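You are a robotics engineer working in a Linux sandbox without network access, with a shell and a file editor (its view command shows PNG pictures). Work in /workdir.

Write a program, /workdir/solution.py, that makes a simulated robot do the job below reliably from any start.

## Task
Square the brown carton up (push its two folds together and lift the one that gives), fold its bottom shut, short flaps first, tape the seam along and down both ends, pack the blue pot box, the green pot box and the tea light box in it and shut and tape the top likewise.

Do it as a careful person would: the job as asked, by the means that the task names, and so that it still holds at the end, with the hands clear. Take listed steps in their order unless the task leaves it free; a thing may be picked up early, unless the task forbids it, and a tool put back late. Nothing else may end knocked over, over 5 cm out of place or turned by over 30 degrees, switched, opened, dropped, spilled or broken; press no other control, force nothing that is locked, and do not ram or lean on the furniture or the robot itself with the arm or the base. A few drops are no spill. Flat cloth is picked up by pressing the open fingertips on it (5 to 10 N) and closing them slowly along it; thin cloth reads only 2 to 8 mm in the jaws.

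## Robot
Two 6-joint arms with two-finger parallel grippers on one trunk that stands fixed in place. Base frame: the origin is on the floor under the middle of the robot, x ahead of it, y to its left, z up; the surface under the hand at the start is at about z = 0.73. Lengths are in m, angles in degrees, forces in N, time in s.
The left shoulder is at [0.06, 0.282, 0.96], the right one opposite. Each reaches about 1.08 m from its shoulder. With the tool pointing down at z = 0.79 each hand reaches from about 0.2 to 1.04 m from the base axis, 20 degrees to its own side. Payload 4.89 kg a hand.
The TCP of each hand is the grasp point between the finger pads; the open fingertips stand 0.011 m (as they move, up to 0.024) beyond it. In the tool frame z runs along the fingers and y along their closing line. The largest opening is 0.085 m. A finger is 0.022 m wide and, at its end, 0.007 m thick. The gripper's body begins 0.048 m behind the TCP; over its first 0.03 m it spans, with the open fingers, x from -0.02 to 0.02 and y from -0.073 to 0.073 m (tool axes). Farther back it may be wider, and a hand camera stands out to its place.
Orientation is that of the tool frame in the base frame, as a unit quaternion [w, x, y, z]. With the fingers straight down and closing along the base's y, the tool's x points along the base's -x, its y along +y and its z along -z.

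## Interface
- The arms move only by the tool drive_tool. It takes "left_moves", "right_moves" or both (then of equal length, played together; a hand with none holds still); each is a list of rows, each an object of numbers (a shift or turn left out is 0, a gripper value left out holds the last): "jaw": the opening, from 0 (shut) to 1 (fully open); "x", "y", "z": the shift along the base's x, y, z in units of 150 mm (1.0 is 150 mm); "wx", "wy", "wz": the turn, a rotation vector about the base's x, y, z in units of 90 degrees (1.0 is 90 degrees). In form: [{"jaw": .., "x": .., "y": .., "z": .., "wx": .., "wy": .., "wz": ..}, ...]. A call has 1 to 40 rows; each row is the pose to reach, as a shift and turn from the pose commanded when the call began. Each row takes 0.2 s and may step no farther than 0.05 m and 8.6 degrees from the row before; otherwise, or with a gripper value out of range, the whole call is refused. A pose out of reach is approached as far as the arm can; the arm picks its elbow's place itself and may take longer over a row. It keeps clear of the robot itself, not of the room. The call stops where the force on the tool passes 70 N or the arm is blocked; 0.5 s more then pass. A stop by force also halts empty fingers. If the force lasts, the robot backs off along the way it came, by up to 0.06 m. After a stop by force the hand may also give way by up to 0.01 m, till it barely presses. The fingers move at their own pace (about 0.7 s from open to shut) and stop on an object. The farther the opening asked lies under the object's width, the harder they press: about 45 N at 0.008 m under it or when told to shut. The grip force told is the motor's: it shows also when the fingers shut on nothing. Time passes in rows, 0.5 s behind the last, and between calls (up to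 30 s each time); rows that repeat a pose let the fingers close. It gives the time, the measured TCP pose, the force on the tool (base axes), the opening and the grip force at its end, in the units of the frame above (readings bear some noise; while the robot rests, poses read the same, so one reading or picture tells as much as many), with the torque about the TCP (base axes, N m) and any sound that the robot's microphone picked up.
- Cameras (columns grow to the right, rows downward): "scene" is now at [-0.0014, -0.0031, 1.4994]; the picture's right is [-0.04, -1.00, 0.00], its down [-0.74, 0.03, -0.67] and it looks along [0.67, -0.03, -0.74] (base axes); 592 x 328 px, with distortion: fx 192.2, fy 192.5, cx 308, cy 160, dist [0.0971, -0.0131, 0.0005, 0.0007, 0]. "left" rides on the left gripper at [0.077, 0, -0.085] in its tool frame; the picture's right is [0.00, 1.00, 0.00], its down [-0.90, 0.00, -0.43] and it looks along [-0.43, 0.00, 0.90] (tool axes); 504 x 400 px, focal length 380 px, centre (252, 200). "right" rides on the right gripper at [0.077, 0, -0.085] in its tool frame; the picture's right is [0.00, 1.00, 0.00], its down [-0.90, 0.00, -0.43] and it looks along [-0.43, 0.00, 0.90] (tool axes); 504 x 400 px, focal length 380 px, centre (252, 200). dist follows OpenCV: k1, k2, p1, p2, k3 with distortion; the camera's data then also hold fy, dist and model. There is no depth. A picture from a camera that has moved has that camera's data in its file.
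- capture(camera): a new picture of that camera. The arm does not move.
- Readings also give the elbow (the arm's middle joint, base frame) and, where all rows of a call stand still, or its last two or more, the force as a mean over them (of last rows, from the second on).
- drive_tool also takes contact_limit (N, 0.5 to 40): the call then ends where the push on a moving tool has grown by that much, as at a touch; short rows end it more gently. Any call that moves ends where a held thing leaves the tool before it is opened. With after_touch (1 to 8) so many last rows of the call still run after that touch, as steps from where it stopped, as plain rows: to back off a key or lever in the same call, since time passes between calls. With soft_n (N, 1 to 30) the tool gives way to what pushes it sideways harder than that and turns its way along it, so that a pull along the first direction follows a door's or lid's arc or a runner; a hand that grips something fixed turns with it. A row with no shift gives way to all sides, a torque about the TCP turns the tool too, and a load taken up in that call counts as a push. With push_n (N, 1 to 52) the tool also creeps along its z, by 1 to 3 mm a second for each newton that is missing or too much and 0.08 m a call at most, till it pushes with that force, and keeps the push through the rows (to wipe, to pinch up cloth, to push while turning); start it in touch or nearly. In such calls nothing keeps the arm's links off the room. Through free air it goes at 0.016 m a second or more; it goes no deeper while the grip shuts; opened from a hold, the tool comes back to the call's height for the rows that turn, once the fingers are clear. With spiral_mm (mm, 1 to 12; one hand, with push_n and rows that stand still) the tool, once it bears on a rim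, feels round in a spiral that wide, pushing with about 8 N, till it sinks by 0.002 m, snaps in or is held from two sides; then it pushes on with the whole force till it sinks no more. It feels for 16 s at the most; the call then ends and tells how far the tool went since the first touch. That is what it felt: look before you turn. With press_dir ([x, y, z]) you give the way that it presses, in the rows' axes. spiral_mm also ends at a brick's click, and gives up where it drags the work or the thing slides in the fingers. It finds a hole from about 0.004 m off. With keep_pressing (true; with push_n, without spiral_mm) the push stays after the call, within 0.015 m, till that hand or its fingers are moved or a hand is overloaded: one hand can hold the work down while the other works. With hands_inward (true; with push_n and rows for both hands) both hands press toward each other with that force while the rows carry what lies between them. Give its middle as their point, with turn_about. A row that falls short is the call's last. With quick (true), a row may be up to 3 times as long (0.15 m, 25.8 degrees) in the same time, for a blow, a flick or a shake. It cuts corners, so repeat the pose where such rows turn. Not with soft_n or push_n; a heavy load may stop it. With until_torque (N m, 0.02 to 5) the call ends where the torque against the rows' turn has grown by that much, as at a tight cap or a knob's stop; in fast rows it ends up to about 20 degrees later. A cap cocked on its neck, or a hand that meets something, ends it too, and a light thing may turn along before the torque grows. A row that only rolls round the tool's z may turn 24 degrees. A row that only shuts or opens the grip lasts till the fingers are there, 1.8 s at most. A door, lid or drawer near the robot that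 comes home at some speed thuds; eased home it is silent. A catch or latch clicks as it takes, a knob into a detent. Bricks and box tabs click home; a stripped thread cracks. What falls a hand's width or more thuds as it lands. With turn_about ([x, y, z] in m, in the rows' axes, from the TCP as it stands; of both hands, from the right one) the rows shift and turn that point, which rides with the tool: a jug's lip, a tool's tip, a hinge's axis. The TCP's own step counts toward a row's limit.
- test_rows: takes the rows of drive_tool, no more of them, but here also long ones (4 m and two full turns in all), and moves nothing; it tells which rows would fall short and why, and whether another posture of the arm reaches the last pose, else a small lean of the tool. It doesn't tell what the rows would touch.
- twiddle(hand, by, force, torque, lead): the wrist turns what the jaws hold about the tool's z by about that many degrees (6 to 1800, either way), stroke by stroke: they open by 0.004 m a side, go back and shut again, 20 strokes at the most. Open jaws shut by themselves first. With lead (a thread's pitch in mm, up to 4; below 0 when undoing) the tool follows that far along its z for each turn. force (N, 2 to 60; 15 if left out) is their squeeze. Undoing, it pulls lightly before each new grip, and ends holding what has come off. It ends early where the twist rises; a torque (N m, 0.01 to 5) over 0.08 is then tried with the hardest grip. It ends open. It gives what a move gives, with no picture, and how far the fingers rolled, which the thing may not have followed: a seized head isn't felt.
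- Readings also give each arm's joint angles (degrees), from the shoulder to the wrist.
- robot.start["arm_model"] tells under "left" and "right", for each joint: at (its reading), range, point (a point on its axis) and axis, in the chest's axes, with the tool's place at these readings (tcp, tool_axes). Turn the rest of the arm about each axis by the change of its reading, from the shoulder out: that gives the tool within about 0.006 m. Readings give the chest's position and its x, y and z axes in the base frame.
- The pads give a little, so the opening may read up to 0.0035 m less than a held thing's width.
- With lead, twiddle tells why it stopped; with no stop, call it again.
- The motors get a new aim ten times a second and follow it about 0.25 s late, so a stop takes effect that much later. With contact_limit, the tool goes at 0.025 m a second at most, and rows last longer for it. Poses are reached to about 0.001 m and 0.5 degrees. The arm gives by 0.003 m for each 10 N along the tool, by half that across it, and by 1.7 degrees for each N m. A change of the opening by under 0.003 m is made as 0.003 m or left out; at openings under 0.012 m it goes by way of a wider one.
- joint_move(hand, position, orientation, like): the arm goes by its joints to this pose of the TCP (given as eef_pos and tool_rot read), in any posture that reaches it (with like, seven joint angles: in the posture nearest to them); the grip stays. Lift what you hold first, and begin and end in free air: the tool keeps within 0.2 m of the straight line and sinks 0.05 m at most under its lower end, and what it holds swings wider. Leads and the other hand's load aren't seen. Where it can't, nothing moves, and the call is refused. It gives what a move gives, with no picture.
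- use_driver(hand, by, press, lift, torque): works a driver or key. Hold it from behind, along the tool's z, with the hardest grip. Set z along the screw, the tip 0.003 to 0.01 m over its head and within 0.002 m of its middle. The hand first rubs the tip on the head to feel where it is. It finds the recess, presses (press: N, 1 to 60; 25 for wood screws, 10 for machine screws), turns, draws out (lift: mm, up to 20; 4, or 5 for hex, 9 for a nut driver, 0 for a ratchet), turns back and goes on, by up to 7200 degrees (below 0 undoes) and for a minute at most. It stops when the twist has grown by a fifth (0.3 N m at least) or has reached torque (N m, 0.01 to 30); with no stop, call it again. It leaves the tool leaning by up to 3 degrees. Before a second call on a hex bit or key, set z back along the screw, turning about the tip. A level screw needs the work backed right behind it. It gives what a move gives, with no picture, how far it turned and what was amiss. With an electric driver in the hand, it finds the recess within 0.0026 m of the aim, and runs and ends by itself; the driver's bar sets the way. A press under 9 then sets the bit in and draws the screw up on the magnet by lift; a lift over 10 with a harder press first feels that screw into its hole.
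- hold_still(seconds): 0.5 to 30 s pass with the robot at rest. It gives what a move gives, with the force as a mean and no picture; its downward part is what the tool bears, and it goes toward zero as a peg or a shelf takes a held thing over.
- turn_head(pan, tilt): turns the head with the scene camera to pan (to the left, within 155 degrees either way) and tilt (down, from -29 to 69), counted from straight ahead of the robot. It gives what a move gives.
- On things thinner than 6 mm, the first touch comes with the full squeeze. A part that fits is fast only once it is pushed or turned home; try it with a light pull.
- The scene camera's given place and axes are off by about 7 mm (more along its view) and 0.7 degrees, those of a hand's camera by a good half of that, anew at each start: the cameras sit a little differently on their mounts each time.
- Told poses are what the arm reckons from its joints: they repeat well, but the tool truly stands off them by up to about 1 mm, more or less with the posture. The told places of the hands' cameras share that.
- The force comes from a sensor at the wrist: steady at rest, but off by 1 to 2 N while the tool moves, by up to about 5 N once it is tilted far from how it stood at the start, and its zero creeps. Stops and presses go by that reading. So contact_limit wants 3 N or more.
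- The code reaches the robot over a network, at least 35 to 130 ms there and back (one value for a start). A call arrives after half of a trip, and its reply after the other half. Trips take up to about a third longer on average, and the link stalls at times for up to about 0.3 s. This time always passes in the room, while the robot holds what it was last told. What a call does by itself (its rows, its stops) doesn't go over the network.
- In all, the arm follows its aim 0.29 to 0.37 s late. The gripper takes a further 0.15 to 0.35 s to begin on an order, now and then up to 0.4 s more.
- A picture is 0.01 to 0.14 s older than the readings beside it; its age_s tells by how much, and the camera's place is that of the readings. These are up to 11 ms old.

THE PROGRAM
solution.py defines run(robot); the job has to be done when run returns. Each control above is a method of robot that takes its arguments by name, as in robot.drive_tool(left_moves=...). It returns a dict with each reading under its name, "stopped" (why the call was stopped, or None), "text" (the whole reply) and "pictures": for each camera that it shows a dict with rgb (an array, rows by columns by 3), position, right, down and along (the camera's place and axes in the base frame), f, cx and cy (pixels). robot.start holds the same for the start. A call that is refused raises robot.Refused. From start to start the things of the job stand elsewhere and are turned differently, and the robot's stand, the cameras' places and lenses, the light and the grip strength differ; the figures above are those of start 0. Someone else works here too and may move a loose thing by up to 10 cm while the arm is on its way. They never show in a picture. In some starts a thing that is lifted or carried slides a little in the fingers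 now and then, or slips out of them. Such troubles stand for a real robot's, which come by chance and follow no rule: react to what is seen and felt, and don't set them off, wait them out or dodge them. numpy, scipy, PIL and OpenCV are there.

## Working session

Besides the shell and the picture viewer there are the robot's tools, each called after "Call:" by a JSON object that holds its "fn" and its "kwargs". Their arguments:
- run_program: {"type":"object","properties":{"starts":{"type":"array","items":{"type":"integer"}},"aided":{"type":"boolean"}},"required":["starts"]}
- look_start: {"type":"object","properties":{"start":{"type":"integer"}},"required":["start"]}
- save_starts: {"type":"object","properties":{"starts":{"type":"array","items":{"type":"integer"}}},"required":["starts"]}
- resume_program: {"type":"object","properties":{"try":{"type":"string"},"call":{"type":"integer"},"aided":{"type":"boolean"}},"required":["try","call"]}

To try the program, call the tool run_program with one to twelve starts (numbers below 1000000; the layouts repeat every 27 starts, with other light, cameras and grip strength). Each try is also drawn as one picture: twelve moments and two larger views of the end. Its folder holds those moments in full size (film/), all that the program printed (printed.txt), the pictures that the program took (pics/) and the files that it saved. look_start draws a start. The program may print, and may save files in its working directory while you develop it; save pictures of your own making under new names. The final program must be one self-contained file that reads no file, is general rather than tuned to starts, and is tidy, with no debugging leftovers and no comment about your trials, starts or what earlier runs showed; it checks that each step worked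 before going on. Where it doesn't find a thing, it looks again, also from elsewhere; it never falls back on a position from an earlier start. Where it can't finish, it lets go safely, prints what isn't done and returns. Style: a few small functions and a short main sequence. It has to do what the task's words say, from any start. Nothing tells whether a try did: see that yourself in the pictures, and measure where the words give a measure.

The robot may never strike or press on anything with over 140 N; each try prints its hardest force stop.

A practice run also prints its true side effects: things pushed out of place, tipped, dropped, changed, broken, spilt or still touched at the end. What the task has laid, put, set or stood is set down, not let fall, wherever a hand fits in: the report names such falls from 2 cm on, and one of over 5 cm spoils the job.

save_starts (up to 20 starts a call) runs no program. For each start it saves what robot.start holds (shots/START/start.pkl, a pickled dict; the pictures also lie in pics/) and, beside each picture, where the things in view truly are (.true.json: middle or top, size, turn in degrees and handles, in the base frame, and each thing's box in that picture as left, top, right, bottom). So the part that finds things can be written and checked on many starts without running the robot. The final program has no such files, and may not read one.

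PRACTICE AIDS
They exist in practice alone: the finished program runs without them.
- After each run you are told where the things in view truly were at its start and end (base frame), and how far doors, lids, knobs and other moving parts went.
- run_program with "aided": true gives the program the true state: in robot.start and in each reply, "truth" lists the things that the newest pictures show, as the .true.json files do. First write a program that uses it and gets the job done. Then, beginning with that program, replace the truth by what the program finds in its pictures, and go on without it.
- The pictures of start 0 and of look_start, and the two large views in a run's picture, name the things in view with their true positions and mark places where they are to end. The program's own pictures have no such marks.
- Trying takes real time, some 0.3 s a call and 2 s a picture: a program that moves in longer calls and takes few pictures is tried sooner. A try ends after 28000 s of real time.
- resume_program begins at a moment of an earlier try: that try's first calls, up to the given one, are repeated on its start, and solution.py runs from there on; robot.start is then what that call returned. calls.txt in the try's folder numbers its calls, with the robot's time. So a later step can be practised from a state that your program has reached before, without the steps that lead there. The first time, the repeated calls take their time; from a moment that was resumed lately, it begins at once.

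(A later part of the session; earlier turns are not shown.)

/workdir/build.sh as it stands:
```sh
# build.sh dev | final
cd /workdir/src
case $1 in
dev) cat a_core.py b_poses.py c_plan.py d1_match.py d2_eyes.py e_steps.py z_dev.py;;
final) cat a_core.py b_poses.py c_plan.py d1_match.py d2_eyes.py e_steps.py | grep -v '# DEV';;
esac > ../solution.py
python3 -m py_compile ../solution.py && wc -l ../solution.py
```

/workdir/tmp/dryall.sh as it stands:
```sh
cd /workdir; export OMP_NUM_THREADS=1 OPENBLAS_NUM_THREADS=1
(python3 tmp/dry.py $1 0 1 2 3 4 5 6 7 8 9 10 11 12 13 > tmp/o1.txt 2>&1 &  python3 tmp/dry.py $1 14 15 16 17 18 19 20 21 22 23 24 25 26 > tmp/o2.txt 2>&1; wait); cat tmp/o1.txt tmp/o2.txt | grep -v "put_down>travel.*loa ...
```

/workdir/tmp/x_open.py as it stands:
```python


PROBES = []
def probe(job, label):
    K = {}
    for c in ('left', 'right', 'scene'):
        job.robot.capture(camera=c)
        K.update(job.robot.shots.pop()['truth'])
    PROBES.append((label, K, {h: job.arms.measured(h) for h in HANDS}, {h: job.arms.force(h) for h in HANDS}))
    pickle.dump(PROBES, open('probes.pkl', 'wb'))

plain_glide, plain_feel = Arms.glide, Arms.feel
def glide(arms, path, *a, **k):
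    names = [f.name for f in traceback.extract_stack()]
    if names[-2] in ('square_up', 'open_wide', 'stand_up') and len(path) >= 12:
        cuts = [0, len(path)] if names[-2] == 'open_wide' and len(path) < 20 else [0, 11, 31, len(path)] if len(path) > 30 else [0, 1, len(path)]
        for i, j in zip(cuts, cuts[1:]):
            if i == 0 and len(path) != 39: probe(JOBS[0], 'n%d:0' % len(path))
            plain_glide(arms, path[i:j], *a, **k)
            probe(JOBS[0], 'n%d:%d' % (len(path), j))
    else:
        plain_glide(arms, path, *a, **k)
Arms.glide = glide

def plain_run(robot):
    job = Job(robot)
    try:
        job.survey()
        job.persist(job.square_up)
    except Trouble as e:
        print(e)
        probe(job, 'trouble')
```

```bash
cd /workdir; cat src/z_dev.py
```

```text
# ---------------------------------------------------------------- DEV: logging
import pickle, traceback, sys
np.set_printoptions(precision=3, suppress=True, linewidth=220)


def off(A, B):
    D = inv(A) @ B
    return '[%.1f %.1f %.1f mm %.1f deg]' % (*(D[:3, 3] * 1000), azimuth(D[:3, 0]))


def tool_of(r, hand):
    return pose(r[hand + '_eef_pos'], Rotation.from_quat(np.roll(r[hand + '_tool_rot'], -1)).as_matrix())


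def nearest_yaw(T, guess, period):
    if guess is None:
        return T
    d = azimuth(T[:3, 0]) - azimuth(guess[:3, 0])
    return T @ turn(Z, wrap(d, period) - d)


def true_frame(shape, K, guess):
    if shape in BOXES:
        t = K.get(shape)
        return t and nearest_yaw(pose(np.array(t['centre']) - [0, 0, BOXES[shape][2] / 2]) @ turn(Z, t['yaw']), guess, 180 if 'tea' in shape else 90)
    if shape == 'tape gun':
        t = K.get('red tape gun')
        return t and pose([*t['centre'][:2], t['centre'][2] - GUN_AXIS]) @ turn(Z, t['yaw'])
    if shape == 'flat carton':
        t = K.get('brown carton inside')
        return t and pose([*t['top'][:2], 0.742]) @ turn(Z, t['yaw']) @ shift(0.07, 0.045) @ turn(Z, 180)
    c = lambda n: np.array(K[n]['centre']) if n in K else None
    f, b, l, r = (c('brown carton' + n) for n in ('', ' back wall', ' left wall', ' right wall'))
    pairs = [(p, q) for p, q in ((f, b), (l, r)) if p is not None and q is not None]
    if not pairs:
        return None
    mid = np.mean([p + q for p, q in pairs], axis=0) / 2
    g = azimuth(guess[:3, 0])
    yaws = [wrap(azimuth(p - q) + (90 if p is f else 0) - g, 180) for p, q in pairs]
    return pose([*mid[:2], guess[2, 3]]) @ turn(Z, g + yaws[-1])


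def gun_grip(lean, up):
    return shift(-0.065, -0.018, GUN_AXIS + up) @ turn(Y, -lean) @ pointing(-Z, X)


def true_gun_grip(t, tool):
    from scipy.optimize import least_squares
    G = lambda x: shift(x[1], 0, x[2]) @ gun_grip(x[0], 0.003)
    def res(x):
        T = tool @ inv(G(x))
        return np.r_[apply(T, (0, 0, GUN_AXIS)) - t['centre'], apply(T, (-0.093, -0.018, GUN_AXIS)) - t['handles'][0], 0.001 * (np.degrees(np.arccos(T[2, 2])) - t['tilt']), x[2] * 0.5]
    return G(least_squares(res, [45, 0, 0], x_scale=[1, 0.001, 0.001]).x)


def inspect_ends(job):
    c, blocks = job.bench.carton, job.bench.blocks(True)
    for s in (1, -1):
        point, stand = apply(c, (0.1 * s, 0, -0.03)), job.stand()
        views = [{h: viewing(point, -c[:3, :3] @ [s * cosd(a), sind(a), 0] * slant - Z, d, heading(b))} for h in HANDS for slant in (1.0, 0.7) for a in (0, 25, -25)
                 for d in (0.3, 0.24) for b in range(0, 360, 45)]
        def cost(v):
            (h, q), = angles(v).items()
            other = [arm_balls(o, stand[o], None, True) for o in HANDS if o != h]
            return abs(q - stand[h]).max() / 100 + 3 * (-(v[h] @ CAMERA)[2, 2]) - 200 * min(ENOUGH, *margins({h: q}, blocks, {}, True, other))
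        v = min(views, key=cost)
        job.travel(v, 0.085)
        job.arms.robot.capture(camera=next(iter(v)))
        job.rest(v)


def carton_state(K):
    return ' '.join('%s=%s' % (''.join(w[0] for w in n.split()[2:]), t['now']) for n, t in sorted(K.items()) if 'carton' in n and 'now' in t)


LOG, NOTES, STATES, JOBS = [], [], [], []


def log(*words):
    LOG.append(' '.join(map(str, words)))


INJECT, BUDGET = (), {}


def inject(logged, tag, kw):
    """Practice only: let go of the held thing somewhere on its way, to try the recovery."""
    job = JOBS[0]
    for hand, (name, _) in job.arms.held.items():
        rows = kw.get(hand + '_moves')
        kind = 'box' if name in BOXES and 'pack' in tag else 'taping' if name == GUN and 'rip' in job.arms.sounds and 'snap' not in job.arms.sounds else 'gun' if name == GUN else None
        if not rows or kind not in INJECT:
            continue
        dice = np.random.default_rng(int(logged.start['pictures']['scene']['rgb'].sum()) + len(BUDGET))
        left = BUDGET.setdefault((kind, name), dice.uniform(*{'box': (0.12, 0.8), 'taping': (0.0, 0.3), 'gun': (0.1, 2.4)}[kind]))
        way = np.cumsum(norm(np.diff([[0, 0, 0]] + [[r['x'], r['y'], r['z']] for r in rows], axis=0), axis=1)) * 0.15
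        BUDGET[kind, name] -= way[-1]
        if way[-1] > left >= 0:
            k = min(len(rows), int(np.searchsorted(way, left)) + 2)
            for key in [key for key in kw if key.endswith('_moves')]:
                kw[key] = [dict(r) for r in kw[key][:k]]
            for r in kw[hand + '_moves'][-2:]:
                r['jaw'] = min(1, (job.arms.width(hand) + 0.02) / 0.085)
            kw.pop('contact_limit', None)
            NOTES.append('%d:INJ %s' % (logged.n + 1, name[:4]))
            return True


class Logged:
    def __init__(self, robot):
        self.r, self.start, self.Refused, self.n, self.last, self.shots = robot, robot.start, robot.Refused, globals().get('FIRST', 0), robot.start, []

    def __getattr__(self, name):
        def call(**kw):
            st = [f.name for f in traceback.extract_stack()]
            tag = '>'.join(x for x in st[st.index('run') + 2:-1] if x not in ('glide', 'slide', '_drive', 'swing', 'persist', '<lambda>', '<listcomp>', 'call', 'step', 'view', 'spy'))
            fake = name == 'drive_tool' and INJECT and JOBS and inject(self, tag, kw)
            out = getattr(self.r, name)(**kw)
            if fake:
                out = dict(self.r.hold_still(seconds=0.8), stopped='row 1 (injected): the held thing left the tool')
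                self.n += 1
            self.n += 1
            if name == 'capture':
                t = out.get('truth') or []
                K = {x['name']: x for x in (t['things'] if isinstance(t, dict) else t)}
                log('%3d %s %s  %s' % (self.n, tag, kw['camera'], carton_state(K)))
                fr, ctx = sys._getframe(), {}
                while fr:
                    if fr.f_code.co_name in ('find', 'held'):
                        ctx = dict(shape=fr.f_locals['name'], guess=fr.f_locals.get('guess'), grip=GRIPS.get(fr.f_locals['name']) if fr.f_code.co_name == 'held' else None)
                    fr = fr.f_back
                self.shots.append(dict(ctx, n=self.n, tag=tag, camera=kw['camera'], pic=out['pictures'][kw['camera']], truth=K,
                                       reading={k: v for k, v in self.last.items() if k not in ('pictures', 'truth', 'arm_model')}))
                return out
            self.last = out
            hands = [h for h in HANDS if h + '_moves' in kw] or HANDS
            heard = [l for l in out['text'].splitlines() if 'heard' in l]
            short = ' '.join(l for l in out['text'].splitlines() if 'reach' in l)
            if short or out['stopped'] and 'left the tool' not in out['stopped']:
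                NOTES.append('%d:stop' % self.n)
            log('%3d t%.0f %s x%d %s %s %s' % (self.n, out['time_s'], tag, len(kw.get(hands[0] + '_moves', [])), ' '.join(
                '%s p%s F%s w%.4f g%.0f' % (h[0].upper(), np.array(out[h + '_eef_pos']), np.round(out[h + '_force'], 1), out[h + '_grip_width'], out[h + '_grip_force'])
                for h in hands), 'STOP ' + out['stopped'] if out['stopped'] else short, ' '.join(heard)))
            return out
        return call


def spied(method):
    plain = getattr(Eyes, method)

    def spy(eyes, *args):
        n, name = len(eyes.robot.shots), args[0]
        SUPPORT.clear()
        found = plain(eyes, *args)
        K = {k: v for s in eyes.robot.shots[n:] for k, v in s['truth'].items()}
        if method == 'survey':
            log('   => missing', found, {k: round(float(m.support()), 2) for k, m in SUPPORT.items()})
            NOTES.extend(found)
        elif found is None:
            log('   =>', name, 'NOT FOUND')
            NOTES.append('%d:no %s' % (eyes.robot.n, name))
        else:
            m, true = SUPPORT[name], None
            if method == 'find':
                true = true_frame(name, K, found)
                tilt = ' tilt %.0f (%s)' % (np.degrees(np.arccos(min(1, found[2, 2]))), K.get(name, {}).get('tilt')) if name in BOXES else ''
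                log('   =>', name, 'sup %.2f' % m.support(), 'moved', off(args[1], found), 'error', true is not None and off(true, found), tilt, m.values[3:] if 'carton' in name else '')
            else:
                if name == GUN and 'red tape gun' in K:
                    true = true_gun_grip(K['red tape gun'], tool_of(eyes.robot.last, 'left'))
                log('   => held', name, 'sup %.2f' % m.support(), m.values * [1000, 1000, 1], true is not None and 1000 * (apply(true @ inv(found), ROLLER) - ROLLER + [0, 0, 0.0022]))
        return found
    setattr(Eyes, method, spy)


for _name in ('survey', 'find', 'held'):
    spied(_name)
plain_run = run


def recorded(name):
    plain = getattr(Job, name)

    def step(job, *args):
        JOBS[:] = [job]
        state = {k: v for k, v in vars(job).items() if k not in ('arms', 'eyes', 'robot')}
        state = dict(state, bench=job.bench and vars(job.bench), opening=job.opening and vars(job.opening))
        STATES.append((job.robot.n, name, args, pickle.dumps((state, job.eyes.mounts, job.arms.held))))
        try:
            return plain(job, *args)
        except Trouble as e:
            log(traceback.format_exc(limit=-4))
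            NOTES.append('%d:%s' % (job.robot.n, e))
            raise
    setattr(Job, name, step)


for _name in ('survey', 'square_up', 'fold_short_flaps', 'fold_long_flaps', 'tape', 'turn_over', 'spread_long_flaps', 'pack', 'carry', 'let_go'):
    recorded(_name)


def restored(robot, blob):
    state, mounts, held = pickle.loads(blob)
    job = Job(robot)
    vars(job).update(state)
    job.eyes.mounts, job.arms.held = mounts, held
    job.bench = Bench(None, None)
    vars(job.bench).update(state['bench'])
    job.opening = Opening(1, 30)
    vars(job.opening).update(state['opening'] or {})
    return job


def run(robot):
    logged = Logged(robot)
    try:
        plain_run(logged)
        if STATES and STATES[-1][1] == 'tape' and 'FIRST' not in globals():
            inspect_ends(JOBS[0])
    except Exception:
        print(traceback.format_exc(limit=-3))
    logged.capture(camera='scene')
    print('; '.join(dict.fromkeys(NOTES))[:600])
    open('log.txt', 'w').write('\n'.join(LOG) + '\n')
    pickle.dump(logged.shots, open('shots.pkl', 'wb'))
    pickle.dump(STATES, open('states.pkl', 'wb'))
```

```bash
cd /workdir; bash build.sh dev; time bash tmp/dryall.sh
```

```text
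1668 ../solution.py
      route ['persist', 'tape', 'start_tape'] 4.6 s 6 190 128 top 1.13 elbow 70
start 0 calls 390 pics 51 sim 752 s cpu 41 
      tape>start_tape>rot>roll (0.002, 'load-knuckle')
start 1 calls 390 pics 51 sim 752 s cpu 27 
      square_up (0.003, 'left w3 block1')
      square_up>feel (0.001, 'left w3 block1')
      tape>start_tape>rot>roll (0.002, 'load-knuckle')
start 2 calls 318 pics 41 sim 624 s cpu 22 
      tape>start_tape>rot>roll (0.002, 'load-knuckle')
start 3 calls 317 pics 41 sim 624 s cpu 14 
      tape>start_tape>rot>roll (0.006, 'load-knuckle')
start 4 calls 336 pics 44 sim 656 s cpu 11 
      tape>start_tape>rot>roll (0.006, 'load-knuckle')
start 5 calls 316 pics 41 sim 615 s cpu 12 
      tape>start_tape>rot>roll (0.006, 'load-knuckle')
start 6 calls 339 pics 44 sim 665 s cpu 13 
      tape>start_tape>rot>roll (0.006, 'load-knuckle')
start 7 calls 317 pics 41 sim 620 s cpu 17 
      tape>start_tape>rot>roll (0.006, 'load-knuckle')
start 8 calls 317 pics 41 sim 623 s cpu 17 
      tape>start_tape>rot>roll (0.006, 'load-knuckle')
start 9 calls 358 pics 47 sim 683 s cpu 22 
      tape>start_tape>rot>roll (0.006, 'load-knuckle')
start 10 calls 358 pics 47 sim 690 s cpu 16 
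      tape>start_tape>rot>roll (0.006, 'load-knuckle')
start 11 calls 357 pics 47 sim 687 s cpu 16 
      tape>start_tape>rot>roll (0.006, 'load-knuckle')
start 12 calls 359 pics 47 sim 696 s cpu 44 
      tape>start_tape>rot>roll (0.002, 'load-knuckle')
start 13 calls 317 pics 41 sim 618 s cpu 14 
      tape>start_tape>rot>roll (0.006, 'load-knuckle')
start 14 calls 317 pics 41 sim 616 s cpu 24 
      tape>start_tape>rot>roll (0.006, 'load-knuckle')
      route ['persist', 'tape', 'start_tape'] 2.0 s 5 229 133 top 1.07 elbow 88
start 15 calls 317 pics 41 sim 621 s cpu 20 
      tape>start_tape>rot>roll (0.006, 'load-knuckle')
start 16 calls 338 pics 44 sim 658 s cpu 24 
      tape>start_tape>rot>roll (0.006, 'load-knuckle')
start 17 calls 359 pics 47 sim 689 s cpu 43 
      square_up (0.002, 'left far')
      square_up>feel (0.006, 'left far')
      tape>start_tape>roll (0.006, 'w3-elbow')
      tape>start_tape>rot>roll (0.002, 'load-knuckle')
start 18 calls 319 pics 41 sim 619 s cpu 16 
      tape>start_tape>rot>roll (0.006, 'load-knuckle')
start 19 calls 361 pics 47 sim 695 s cpu 25 
      tape>start_tape>rot>roll (0.006, 'load-knuckle')
start 20 calls 341 pics 44 sim 670 s cpu 14 
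      tape>start_tape>rot>roll (0.006, 'load-knuckle')
start 21 calls 359 pics 47 sim 684 s cpu 18 
      tape>start_tape>rot>roll (0.006, 'load-knuckle')
start 22 calls 338 pics 44 sim 660 s cpu 15 
      tape>start_tape>rot>roll (0.006, 'load-knuckle')
      route ['persist', 'tape', 'start_tape'] 5.0 s 6 167 135 top 1.12 elbow 100
start 23 calls 338 pics 44 sim 655 s cpu 27 
      tape>start_tape>rot>roll (0.006, 'load-knuckle')
start 24 calls 318 pics 41 sim 622 s cpu 25 
      tape>start_tape>rot>roll (0.006, 'load-knuckle')
start 25 calls 316 pics 41 sim 618 s cpu 14 
      tape>start_tape>rot>roll (0.006, 'load-knuckle')
start 26 calls 338 pics 44 sim 658 s cpu 21 
      tape>start_tape>rot>roll (0.002, 'load-knuckle')
real	4m48.423s
user	6m13.264s
sys	0m0.544s
```

```bash
cd /workdir; bash build.sh dev; cat tmp/x_open.py >> solution.py; python3 -m py_compile solution.py
```

```text
1668 ../solution.py
```

Call:
{"fn": "run_program", "kwargs": {"starts": [133,127,126,82], "aided": true}}

```text
start 133: the program ran to its end; ended at 115 s after 83 calls; force stops 0; side effects: carton is still touched; carton back is still touched; picture: runs/051_start133/film.png
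truly, at the start (base frame, m): brown carton middle [0.665, 0.193, 0.744], turned -55.0 degrees; blue pot box middle [0.616, -0.172, 0.763], turned -37.0 degrees; brown carton inside top [0.628, 0.167, 0.815], turned -55.0 degrees; green pot box middle [0.485, -0.296, 0.763], turned 164.0 degrees; tea light box middle [0.44, -0.141, 0.76], turned -78.0 degrees; brown carton left wall middle [0.648, 0.217, 0.75], turned to 2.0 degrees (shut 90.0, open 0.0); brown carton left top flap middle [0.715, 0.264, 0.75], turned to 0.0 degrees (shut 90.0, open 0.0); brown carton left bottom flap middle [0.58, 0.17, 0.75], turned to 0.0 degrees (shut 90.0, open 0.0); brown carton front top flap middle [0.736, 0.242, 0.744], turned to 0.0 degrees (shut 90.0, open 0.0); brown carton front bottom flap middle [0.594, 0.143, 0.744], turned to 0.0 degrees (shut 90.0, open 0.0); brown carton back bottom flap middle [0.674, 0.028, 0.753], turned to 0.0 degrees (shut 90.0, open 0.0); brown carton right bottom flap middle [0.694, 0.006, 0.746], turned to -0.0 degrees (shut 90.0, open 0.0); carton leaflet middle [0.851, -0.187, 0.863], turned -140.0 degrees; packing board middle [0.667, 0.074, 0.736], turned -135.0 degrees; brown carton back wall middle [0.745, 0.078, 0.753], turned to 178.0 degrees (shut 90.0, open 0.0); brown carton back top flap middle [0.815, 0.127, 0.753], turned to 0.0 degrees (shut 90.0, open 0.0)
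truly, at the end (base frame, m): brown carton middle [0.501, 0.109, 0.863], turned -171.0 degrees; blue pot box middle [0.616, -0.172, 0.763], turned -37.0 degrees; brown carton inside top [0.511, 0.041, 0.912], turned -171.0 degrees; green pot box middle [0.485, -0.296, 0.763], turned 164.0 degrees; tea light box middle [0.44, -0.141, 0.76], turned -78.0 degrees; brown carton back wall middle [0.609, 0.016, 0.87], turned to 48.9 degrees (shut 90.0, open 0.0); brown carton left wall middle [0.655, 0.079, 0.866], turned to 131.1 degrees (shut 90.0, open 0.0); brown carton back top flap middle [0.61, 0.01, 0.784], turned to 0.0 degrees (shut 90.0, open 0.0); brown carton left top flap middle [0.656, 0.074, 0.784], turned to 0.0 degrees (shut 90.0, open 0.0); brown carton left bottom flap middle [0.654, 0.083, 0.949], turned to 0.8 degrees (shut 90.0, open 0.0); brown carton back bottom flap middle [0.608, 0.022, 0.956], turned to 1.5 degrees (shut 90.0, open 0.0); brown carton right wall middle [0.455, 0.046, 0.867], turned to 131.1 degrees (shut 90.0, open 0.0); brown carton front top flap middle [0.502, 0.103, 0.777], turned to 2.0 degrees (shut 90.0, open 0.0); brown carton right top flap middle [0.456, 0.041, 0.784], turned to -0.0 degrees (shut 90.0, open 0.0); brown carton front bottom flap middle [0.5, 0.114, 0.949], turned to 0.0 degrees (shut 90.0, open 0.0); packing board middle [0.667, 0.074, 0.736], turned -135.0 degrees
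truly, parts that move: brown carton left wall turns from 90 (shut) to 0 (open) degrees: 2 at the start, 2 to 135 on the way, 131.1 at the end; brown carton left top flap turns from 90 (shut) to 0 (open) degrees: 0 at the start, 0 to 0 on the way, 0 at the end; brown carton left bottom flap turns from 90 (shut) to 0 (open) degrees: 0 at the start, 0 to 3.8 on the way, 0.8 at the end; brown carton front top flap turns from 90 (shut) to 0 (open) degrees: 0 at the start, 0 to 2.1 on the way, 2 at the end; brown carton front bottom flap turns from 90 (shut) to 0 (open) degrees: 0 at the start, 0 to 0 on the way, 0 at the end; brown carton back bottom flap turns from 90 (shut) to 0 (open) degrees: 0 at the start, -0.7 to 1.9 on the way, 1.5 at the end; brown carton right bottom flap turns from 90 (shut) to 0 (open) degrees: -0 at the start, -0 to -0 on the way, -0 at the end; brown carton back wall turns from 90 (shut) to 0 (open) degrees: 178 at the start, 45 to 178 on the way, 48.9 at the end
nothing was felt where something should be
10:the flat carton is not where it should be; 79:nothing was felt where something should be

start 127: the program ran to its end; ended at 214 s after 127 calls; force stops 0; side effects: none; picture: runs/051_start127/film.png
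truly, at the start (base frame, m): brown carton middle [0.66, 0.179, 0.744], turned -124.0 degrees; blue pot box middle [0.55, -0.119, 0.763], turned 21.0 degrees; brown carton inside top [0.623, 0.204, 0.815], turned -124.0 degrees; green pot box middle [0.358, -0.199, 0.763], turned -37.0 degrees; tea light box middle [0.388, -0.046, 0.76], turned 23.0 degrees; brown carton left bottom flap middle [0.609, 0.25, 0.75], turned to 0.0 degrees (shut 90.0, open 0.0); brown carton front bottom flap middle [0.589, 0.228, 0.744], turned to 0.0 degrees (shut 90.0, open 0.0); brown carton left wall middle [0.677, 0.204, 0.75], turned to 2.0 degrees (shut 90.0, open 0.0); brown carton back bottom flap middle [0.51, 0.112, 0.753], turned to 0.0 degrees (shut 90.0, open 0.0); brown carton right bottom flap middle [0.496, 0.085, 0.746], turned to -0.0 degrees (shut 90.0, open 0.0); brown carton right top flap middle [0.632, -0.008, 0.746], turned to -0.0 degrees (shut 90.0, open 0.0); brown carton back wall middle [0.581, 0.064, 0.753], turned to 178.0 degrees (shut 90.0, open 0.0); brown carton back top flap middle [0.652, 0.015, 0.753], turned to 0.0 degrees (shut 90.0, open 0.0); brown carton right wall middle [0.564, 0.039, 0.746], turned to 2.0 degrees (shut 90.0, open 0.0); brown carton left top flap middle [0.745, 0.157, 0.75], turned to 0.0 degrees (shut 90.0, open 0.0); brown carton front top flap middle [0.731, 0.13, 0.744], turned to 0.0 degrees (shut 90.0, open 0.0)
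truly, at the end (base frame, m): brown carton middle [0.516, 0.126, 0.863], turned -158.0 degrees; blue pot box middle [0.506, -0.16, 0.763], turned -43.0 degrees; brown carton inside top [0.544, 0.059, 0.908], turned -158.0 degrees; green pot box middle [0.358, -0.199, 0.763], turned -37.0 degrees; tea light box middle [0.392, -0.083, 0.76], turned 137.0 degrees; brown carton back wall middle [0.587, 0.001, 0.863], turned to 82.6 degrees (shut 90.0, open 0.0); brown carton back bottom flap middle [0.587, 0.002, 0.95], turned to 1.4 degrees (shut 90.0, open 0.0); brown carton back top flap middle [0.587, 0.001, 0.777], turned to -0.0 degrees (shut 90.0, open 0.0); brown carton right wall middle [0.458, 0.024, 0.863], turned to 97.4 degrees (shut 90.0, open 0.0); brown carton right bottom flap middle [0.458, 0.024, 0.946], turned to 0.0 degrees (shut 90.0, open 0.0); brown carton left bottom flap middle [0.646, 0.102, 0.946], turned to -0.8 degrees (shut 90.0, open 0.0); brown carton front bottom flap middle [0.516, 0.126, 0.95], turned to 0.0 degrees (shut 90.0, open 0.0); brown carton left wall middle [0.646, 0.102, 0.863], turned to 97.4 degrees (shut 90.0, open 0.0); brown carton right top flap middle [0.458, 0.024, 0.781], turned to -0.0 degrees (shut 90.0, open 0.0); packing board middle [0.644, 0.055, 0.736], turned -133.0 degrees; brown carton left top flap middle [0.646, 0.102, 0.781], turned to 0.0 degrees (shut 90.0, open 0.0)
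truly, parts that move: brown carton left bottom flap turns from 90 (shut) to 0 (open) degrees: 0 at the start, -0.8 to 4.2 on the way, -0.8 at the end; brown carton front bottom flap turns from 90 (shut) to 0 (open) degrees: 0 at the start, 0 to 0 on the way, 0 at the end; brown carton left wall turns from 90 (shut) to 0 (open) degrees: 2 at the start, 2 to 135 on the way, 97.4 at the end; brown carton back bottom flap turns from 90 (shut) to 0 (open) degrees: 0 at the start, -1.4 to 3.9 on the way, 1.4 at the end; brown carton right bottom flap turns from 90 (shut) to 0 (open) degrees: -0 at the start, -0 to -0 on the way, 0 at the end; brown carton right top flap turns from 90 (shut) to 0 (open) degrees: -0 at the start, -0 to -0 on the way, -0 at the end; brown carton back wall turns from 90 (shut) to 0 (open) degrees: 178 at the start, 45 to 178 on the way, 82.6 at the end; brown carton back top flap turns from 90 (shut) to 0 (open) degrees: 0 at the start, -0.1 to 0 on the way, -0 at the end

start 126: the program ran to its end; ended at 116 s after 82 calls; force stops 0; side effects: none; picture: runs/051_start126/film.png
truly, at the start (base frame, m): brown carton middle [0.667, 0.184, 0.744], turned -135.0 degrees; blue pot box middle [0.436, -0.062, 0.763], turned 141.0 degrees; brown carton inside top [0.636, 0.216, 0.815], turned -135.0 degrees; green pot box middle [0.415, -0.212, 0.763], turned -34.0 degrees; tea light box middle [0.323, -0.022, 0.76], turned -26.0 degrees; carton leaflet middle [0.827, -0.212, 0.863], turned -132.0 degrees; red tape gun middle [0.839, 0.343, 0.771], turned -50.0 degrees; brown carton left bottom flap middle [0.631, 0.264, 0.75], turned to 0.0 degrees (shut 90.0, open 0.0); brown carton left wall middle [0.689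, 0.206, 0.75], turned to 2.0 degrees (shut 90.0, open 0.0); brown carton front bottom flap middle [0.606, 0.246, 0.744], turned to 0.0 degrees (shut 90.0, open 0.0); brown carton back top flap middle [0.629, 0.025, 0.753], turned to 0.0 degrees (shut 90.0, open 0.0); brown carton left top flap middle [0.747, 0.147, 0.75], turned to 0.0 degrees (shut 90.0, open 0.0); brown carton front top flap middle [0.728, 0.123, 0.744], turned to 0.0 degrees (shut 90.0, open 0.0); packing board middle [0.625, 0.128, 0.736], turned -135.0 degrees; brown carton back wall middle [0.568, 0.086, 0.753], turned to 178.0 degrees (shut 90.0, open 0.0); brown carton back bottom flap middle [0.507, 0.147, 0.753], turned to 0.0 degrees (shut 90.0, open 0.0)
truly, at the end (base frame, m): brown carton middle [0.485, 0.174, 0.863], turned -162.0 degrees; blue pot box middle [0.436, -0.062, 0.763], turned 141.0 degrees; brown carton inside top [0.507, 0.105, 0.908], turned -162.0 degrees; green pot box middle [0.416, -0.212, 0.763], turned -34.0 degrees; tea light box middle [0.323, -0.022, 0.76], turned -26.0 degrees; brown carton back wall middle [0.548, 0.045, 0.863], turned to 82.0 degrees (shut 90.0, open 0.0); brown carton back bottom flap middle [0.548, 0.045, 0.95], turned to 1.4 degrees (shut 90.0, open 0.0); brown carton back top flap middle [0.548, 0.045, 0.777], turned to 0.1 degrees (shut 90.0, open 0.0); brown carton left bottom flap middle [0.613, 0.141, 0.946], turned to 0.2 degrees (shut 90.0, open 0.0); brown carton right wall middle [0.42, 0.077, 0.863], turned to 98.0 degrees (shut 90.0, open 0.0); brown carton left wall middle [0.613, 0.141, 0.863], turned to 98.0 degrees (shut 90.0, open 0.0); brown carton front bottom flap middle [0.485, 0.173, 0.95], turned to 0.0 degrees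 (shut 90.0, open 0.0); brown carton right bottom flap middle [0.42, 0.077, 0.946], turned to 0.0 degrees (shut 90.0, open 0.0); brown carton right top flap middle [0.42, 0.077, 0.781], turned to -0.0 degrees (shut 90.0, open 0.0); brown carton left top flap middle [0.613, 0.141, 0.781], turned to 0.0 degrees (shut 90.0, open 0.0); packing board middle [0.625, 0.128, 0.736], turned -135.0 degrees
truly, parts that move: brown carton left bottom flap turns from 90 (shut) to 0 (open) degrees: 0 at the start, -0.1 to 5.3 on the way, 0.2 at the end; brown carton left wall turns from 90 (shut) to 0 (open) degrees: 2 at the start, 2 to 135 on the way, 98 at the end; brown carton front bottom flap turns from 90 (shut) to 0 (open) degrees: 0 at the start, 0 to 0 on the way, 0 at the end; brown carton back top flap turns from 90 (shut) to 0 (open) degrees: 0 at the start, 0 to 0.1 on the way, 0.1 at the end; brown carton left top flap turns from 90 (shut) to 0 (open) degrees: 0 at the start, 0 to 0 on the way, 0 at the end; brown carton front top flap turns from 90 (shut) to 0 (open) degrees: 0 at the start, 0 to 2.4 on the way, 1.3 at the end; brown carton back wall turns from 90 (shut) to 0 (open) degrees: 178 at the start, 45 to 178 on the way, 82 at the end; brown carton back bottom flap turns from 90 (shut) to 0 (open) degrees: 0 at the start, -1.4 to 2.8 on the way, 1.4 at the end

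start 82: the program ran to its end; ended at 259 s after 152 calls; force stops 0; side effects: none; picture: runs/051_start82/film.png
truly, at the start (base frame, m): blue pot box middle [0.371, 0.186, 0.763], turned 11.0 degrees; brown carton inside top [0.346, 0.483, 0.815], turned -86.0 degrees; green pot box middle [0.427, 0.103, 0.763], turned -118.0 degrees; tea light box middle [0.267, 0.111, 0.76], turned 95.0 degrees; brown carton left wall middle [0.388, 0.516, 0.75], turned to 2.0 degrees (shut 90.0, open 0.0); brown carton left top flap middle [0.471, 0.521, 0.75], turned to 0.0 degrees (shut 90.0, open 0.0); brown carton front top flap middle [0.477, 0.492, 0.744], turned to 0.0 degrees (shut 90.0, open 0.0); packing board middle [0.422, 0.474, 0.736], turned -90.0 degrees; brown carton left bottom flap middle [0.306, 0.51, 0.75], turned to 0.0 degrees (shut 90.0, open 0.0); brown carton front bottom flap middle [0.304, 0.48, 0.744], turned to 0.0 degrees (shut 90.0, open 0.0); brown carton back wall middle [0.4, 0.346, 0.753], turned to 178.0 degrees (shut 90.0, open 0.0); brown carton back top flap middle [0.486, 0.352, 0.753], turned to 0.0 degrees (shut 90.0, open 0.0); brown carton back bottom flap middle [0.314, 0.34, 0.753], turned to 0.0 degrees (shut 90.0, open 0.0); red tape gun middle [0.42, 0.777, 0.771], turned -5.0 degrees
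truly, at the end (base frame, m): brown carton middle [0.44, 0.177, 0.863], turned -128.0 degrees; blue pot box middle [0.626, 0.302, 0.751], turned 0.0 degrees; brown carton inside top [0.497, 0.133, 0.908], turned -128.0 degrees; green pot box middle [0.51, 0.646, 0.763], turned -90.0 degrees; tea light box middle [0.33, 0.685, 0.76], turned 180.0 degrees; brown carton back wall middle [0.564, 0.104, 0.863], turned to 82.5 degrees (shut 90.0, open 0.0); brown carton right wall middle [0.44, 0.06, 0.863], turned to 97.5 degrees (shut 90.0, open 0.0); brown carton back bottom flap middle [0.564, 0.104, 0.95], turned to 0.0 degrees (shut 90.0, open 0.0); brown carton right bottom flap middle [0.439, 0.06, 0.946], turned to 0.0 degrees (shut 90.0, open 0.0); brown carton back top flap middle [0.563, 0.104, 0.777], turned to 0.7 degrees (shut 90.0, open 0.0); brown carton right top flap middle [0.439, 0.06, 0.781], turned to -0.0 degrees (shut 90.0, open 0.0); brown carton front bottom flap middle [0.44, 0.177, 0.95], turned to 0.1 degrees (shut 90.0, open 0.0); brown carton left bottom flap middle [0.564, 0.22, 0.946], turned to 1.4 degrees (shut 90.0, open 0.0); brown carton left wall middle [0.565, 0.221, 0.863], turned to 97.5 degrees (shut 90.0, open 0.0); brown carton front top flap middle [0.44, 0.177, 0.777], turned to 0.0 degrees (shut 90.0, open 0.0); brown carton left top flap middle [0.565, 0.221, 0.781], turned to 0.0 degrees (shut 90.0, open 0.0)
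truly, parts that move: brown carton left wall turns from 90 (shut) to 0 (open) degrees: 2 at the start, 2 to 135 on the way, 97.5 at the end; brown carton left top flap turns from 90 (shut) to 0 (open) degrees: 0 at the start, 0 to 0 on the way, 0 at the end; brown carton front top flap turns from 90 (shut) to 0 (open) degrees: 0 at the start, 0 to 0 on the way, 0 at the end; brown carton left bottom flap turns from 90 (shut) to 0 (open) degrees: 0 at the start, 0 to 1.6 on the way, 1.4 at the end; brown carton front bottom flap turns from 90 (shut) to 0 (open) degrees: 0 at the start, 0 to 0.1 on the way, 0.1 at the end; brown carton back wall turns from 90 (shut) to 0 (open) degrees: 178 at the start, 45 to 178 on the way, 82.5 at the end; brown carton back top flap turns from 90 (shut) to 0 (open) degrees: 0 at the start, 0 to 0.7 on the way, 0.7 at the end; brown carton back bottom flap turns from 90 (shut) to 0 (open) degrees: 0 at the start, 0 to 0 on the way, 0 at the end
```

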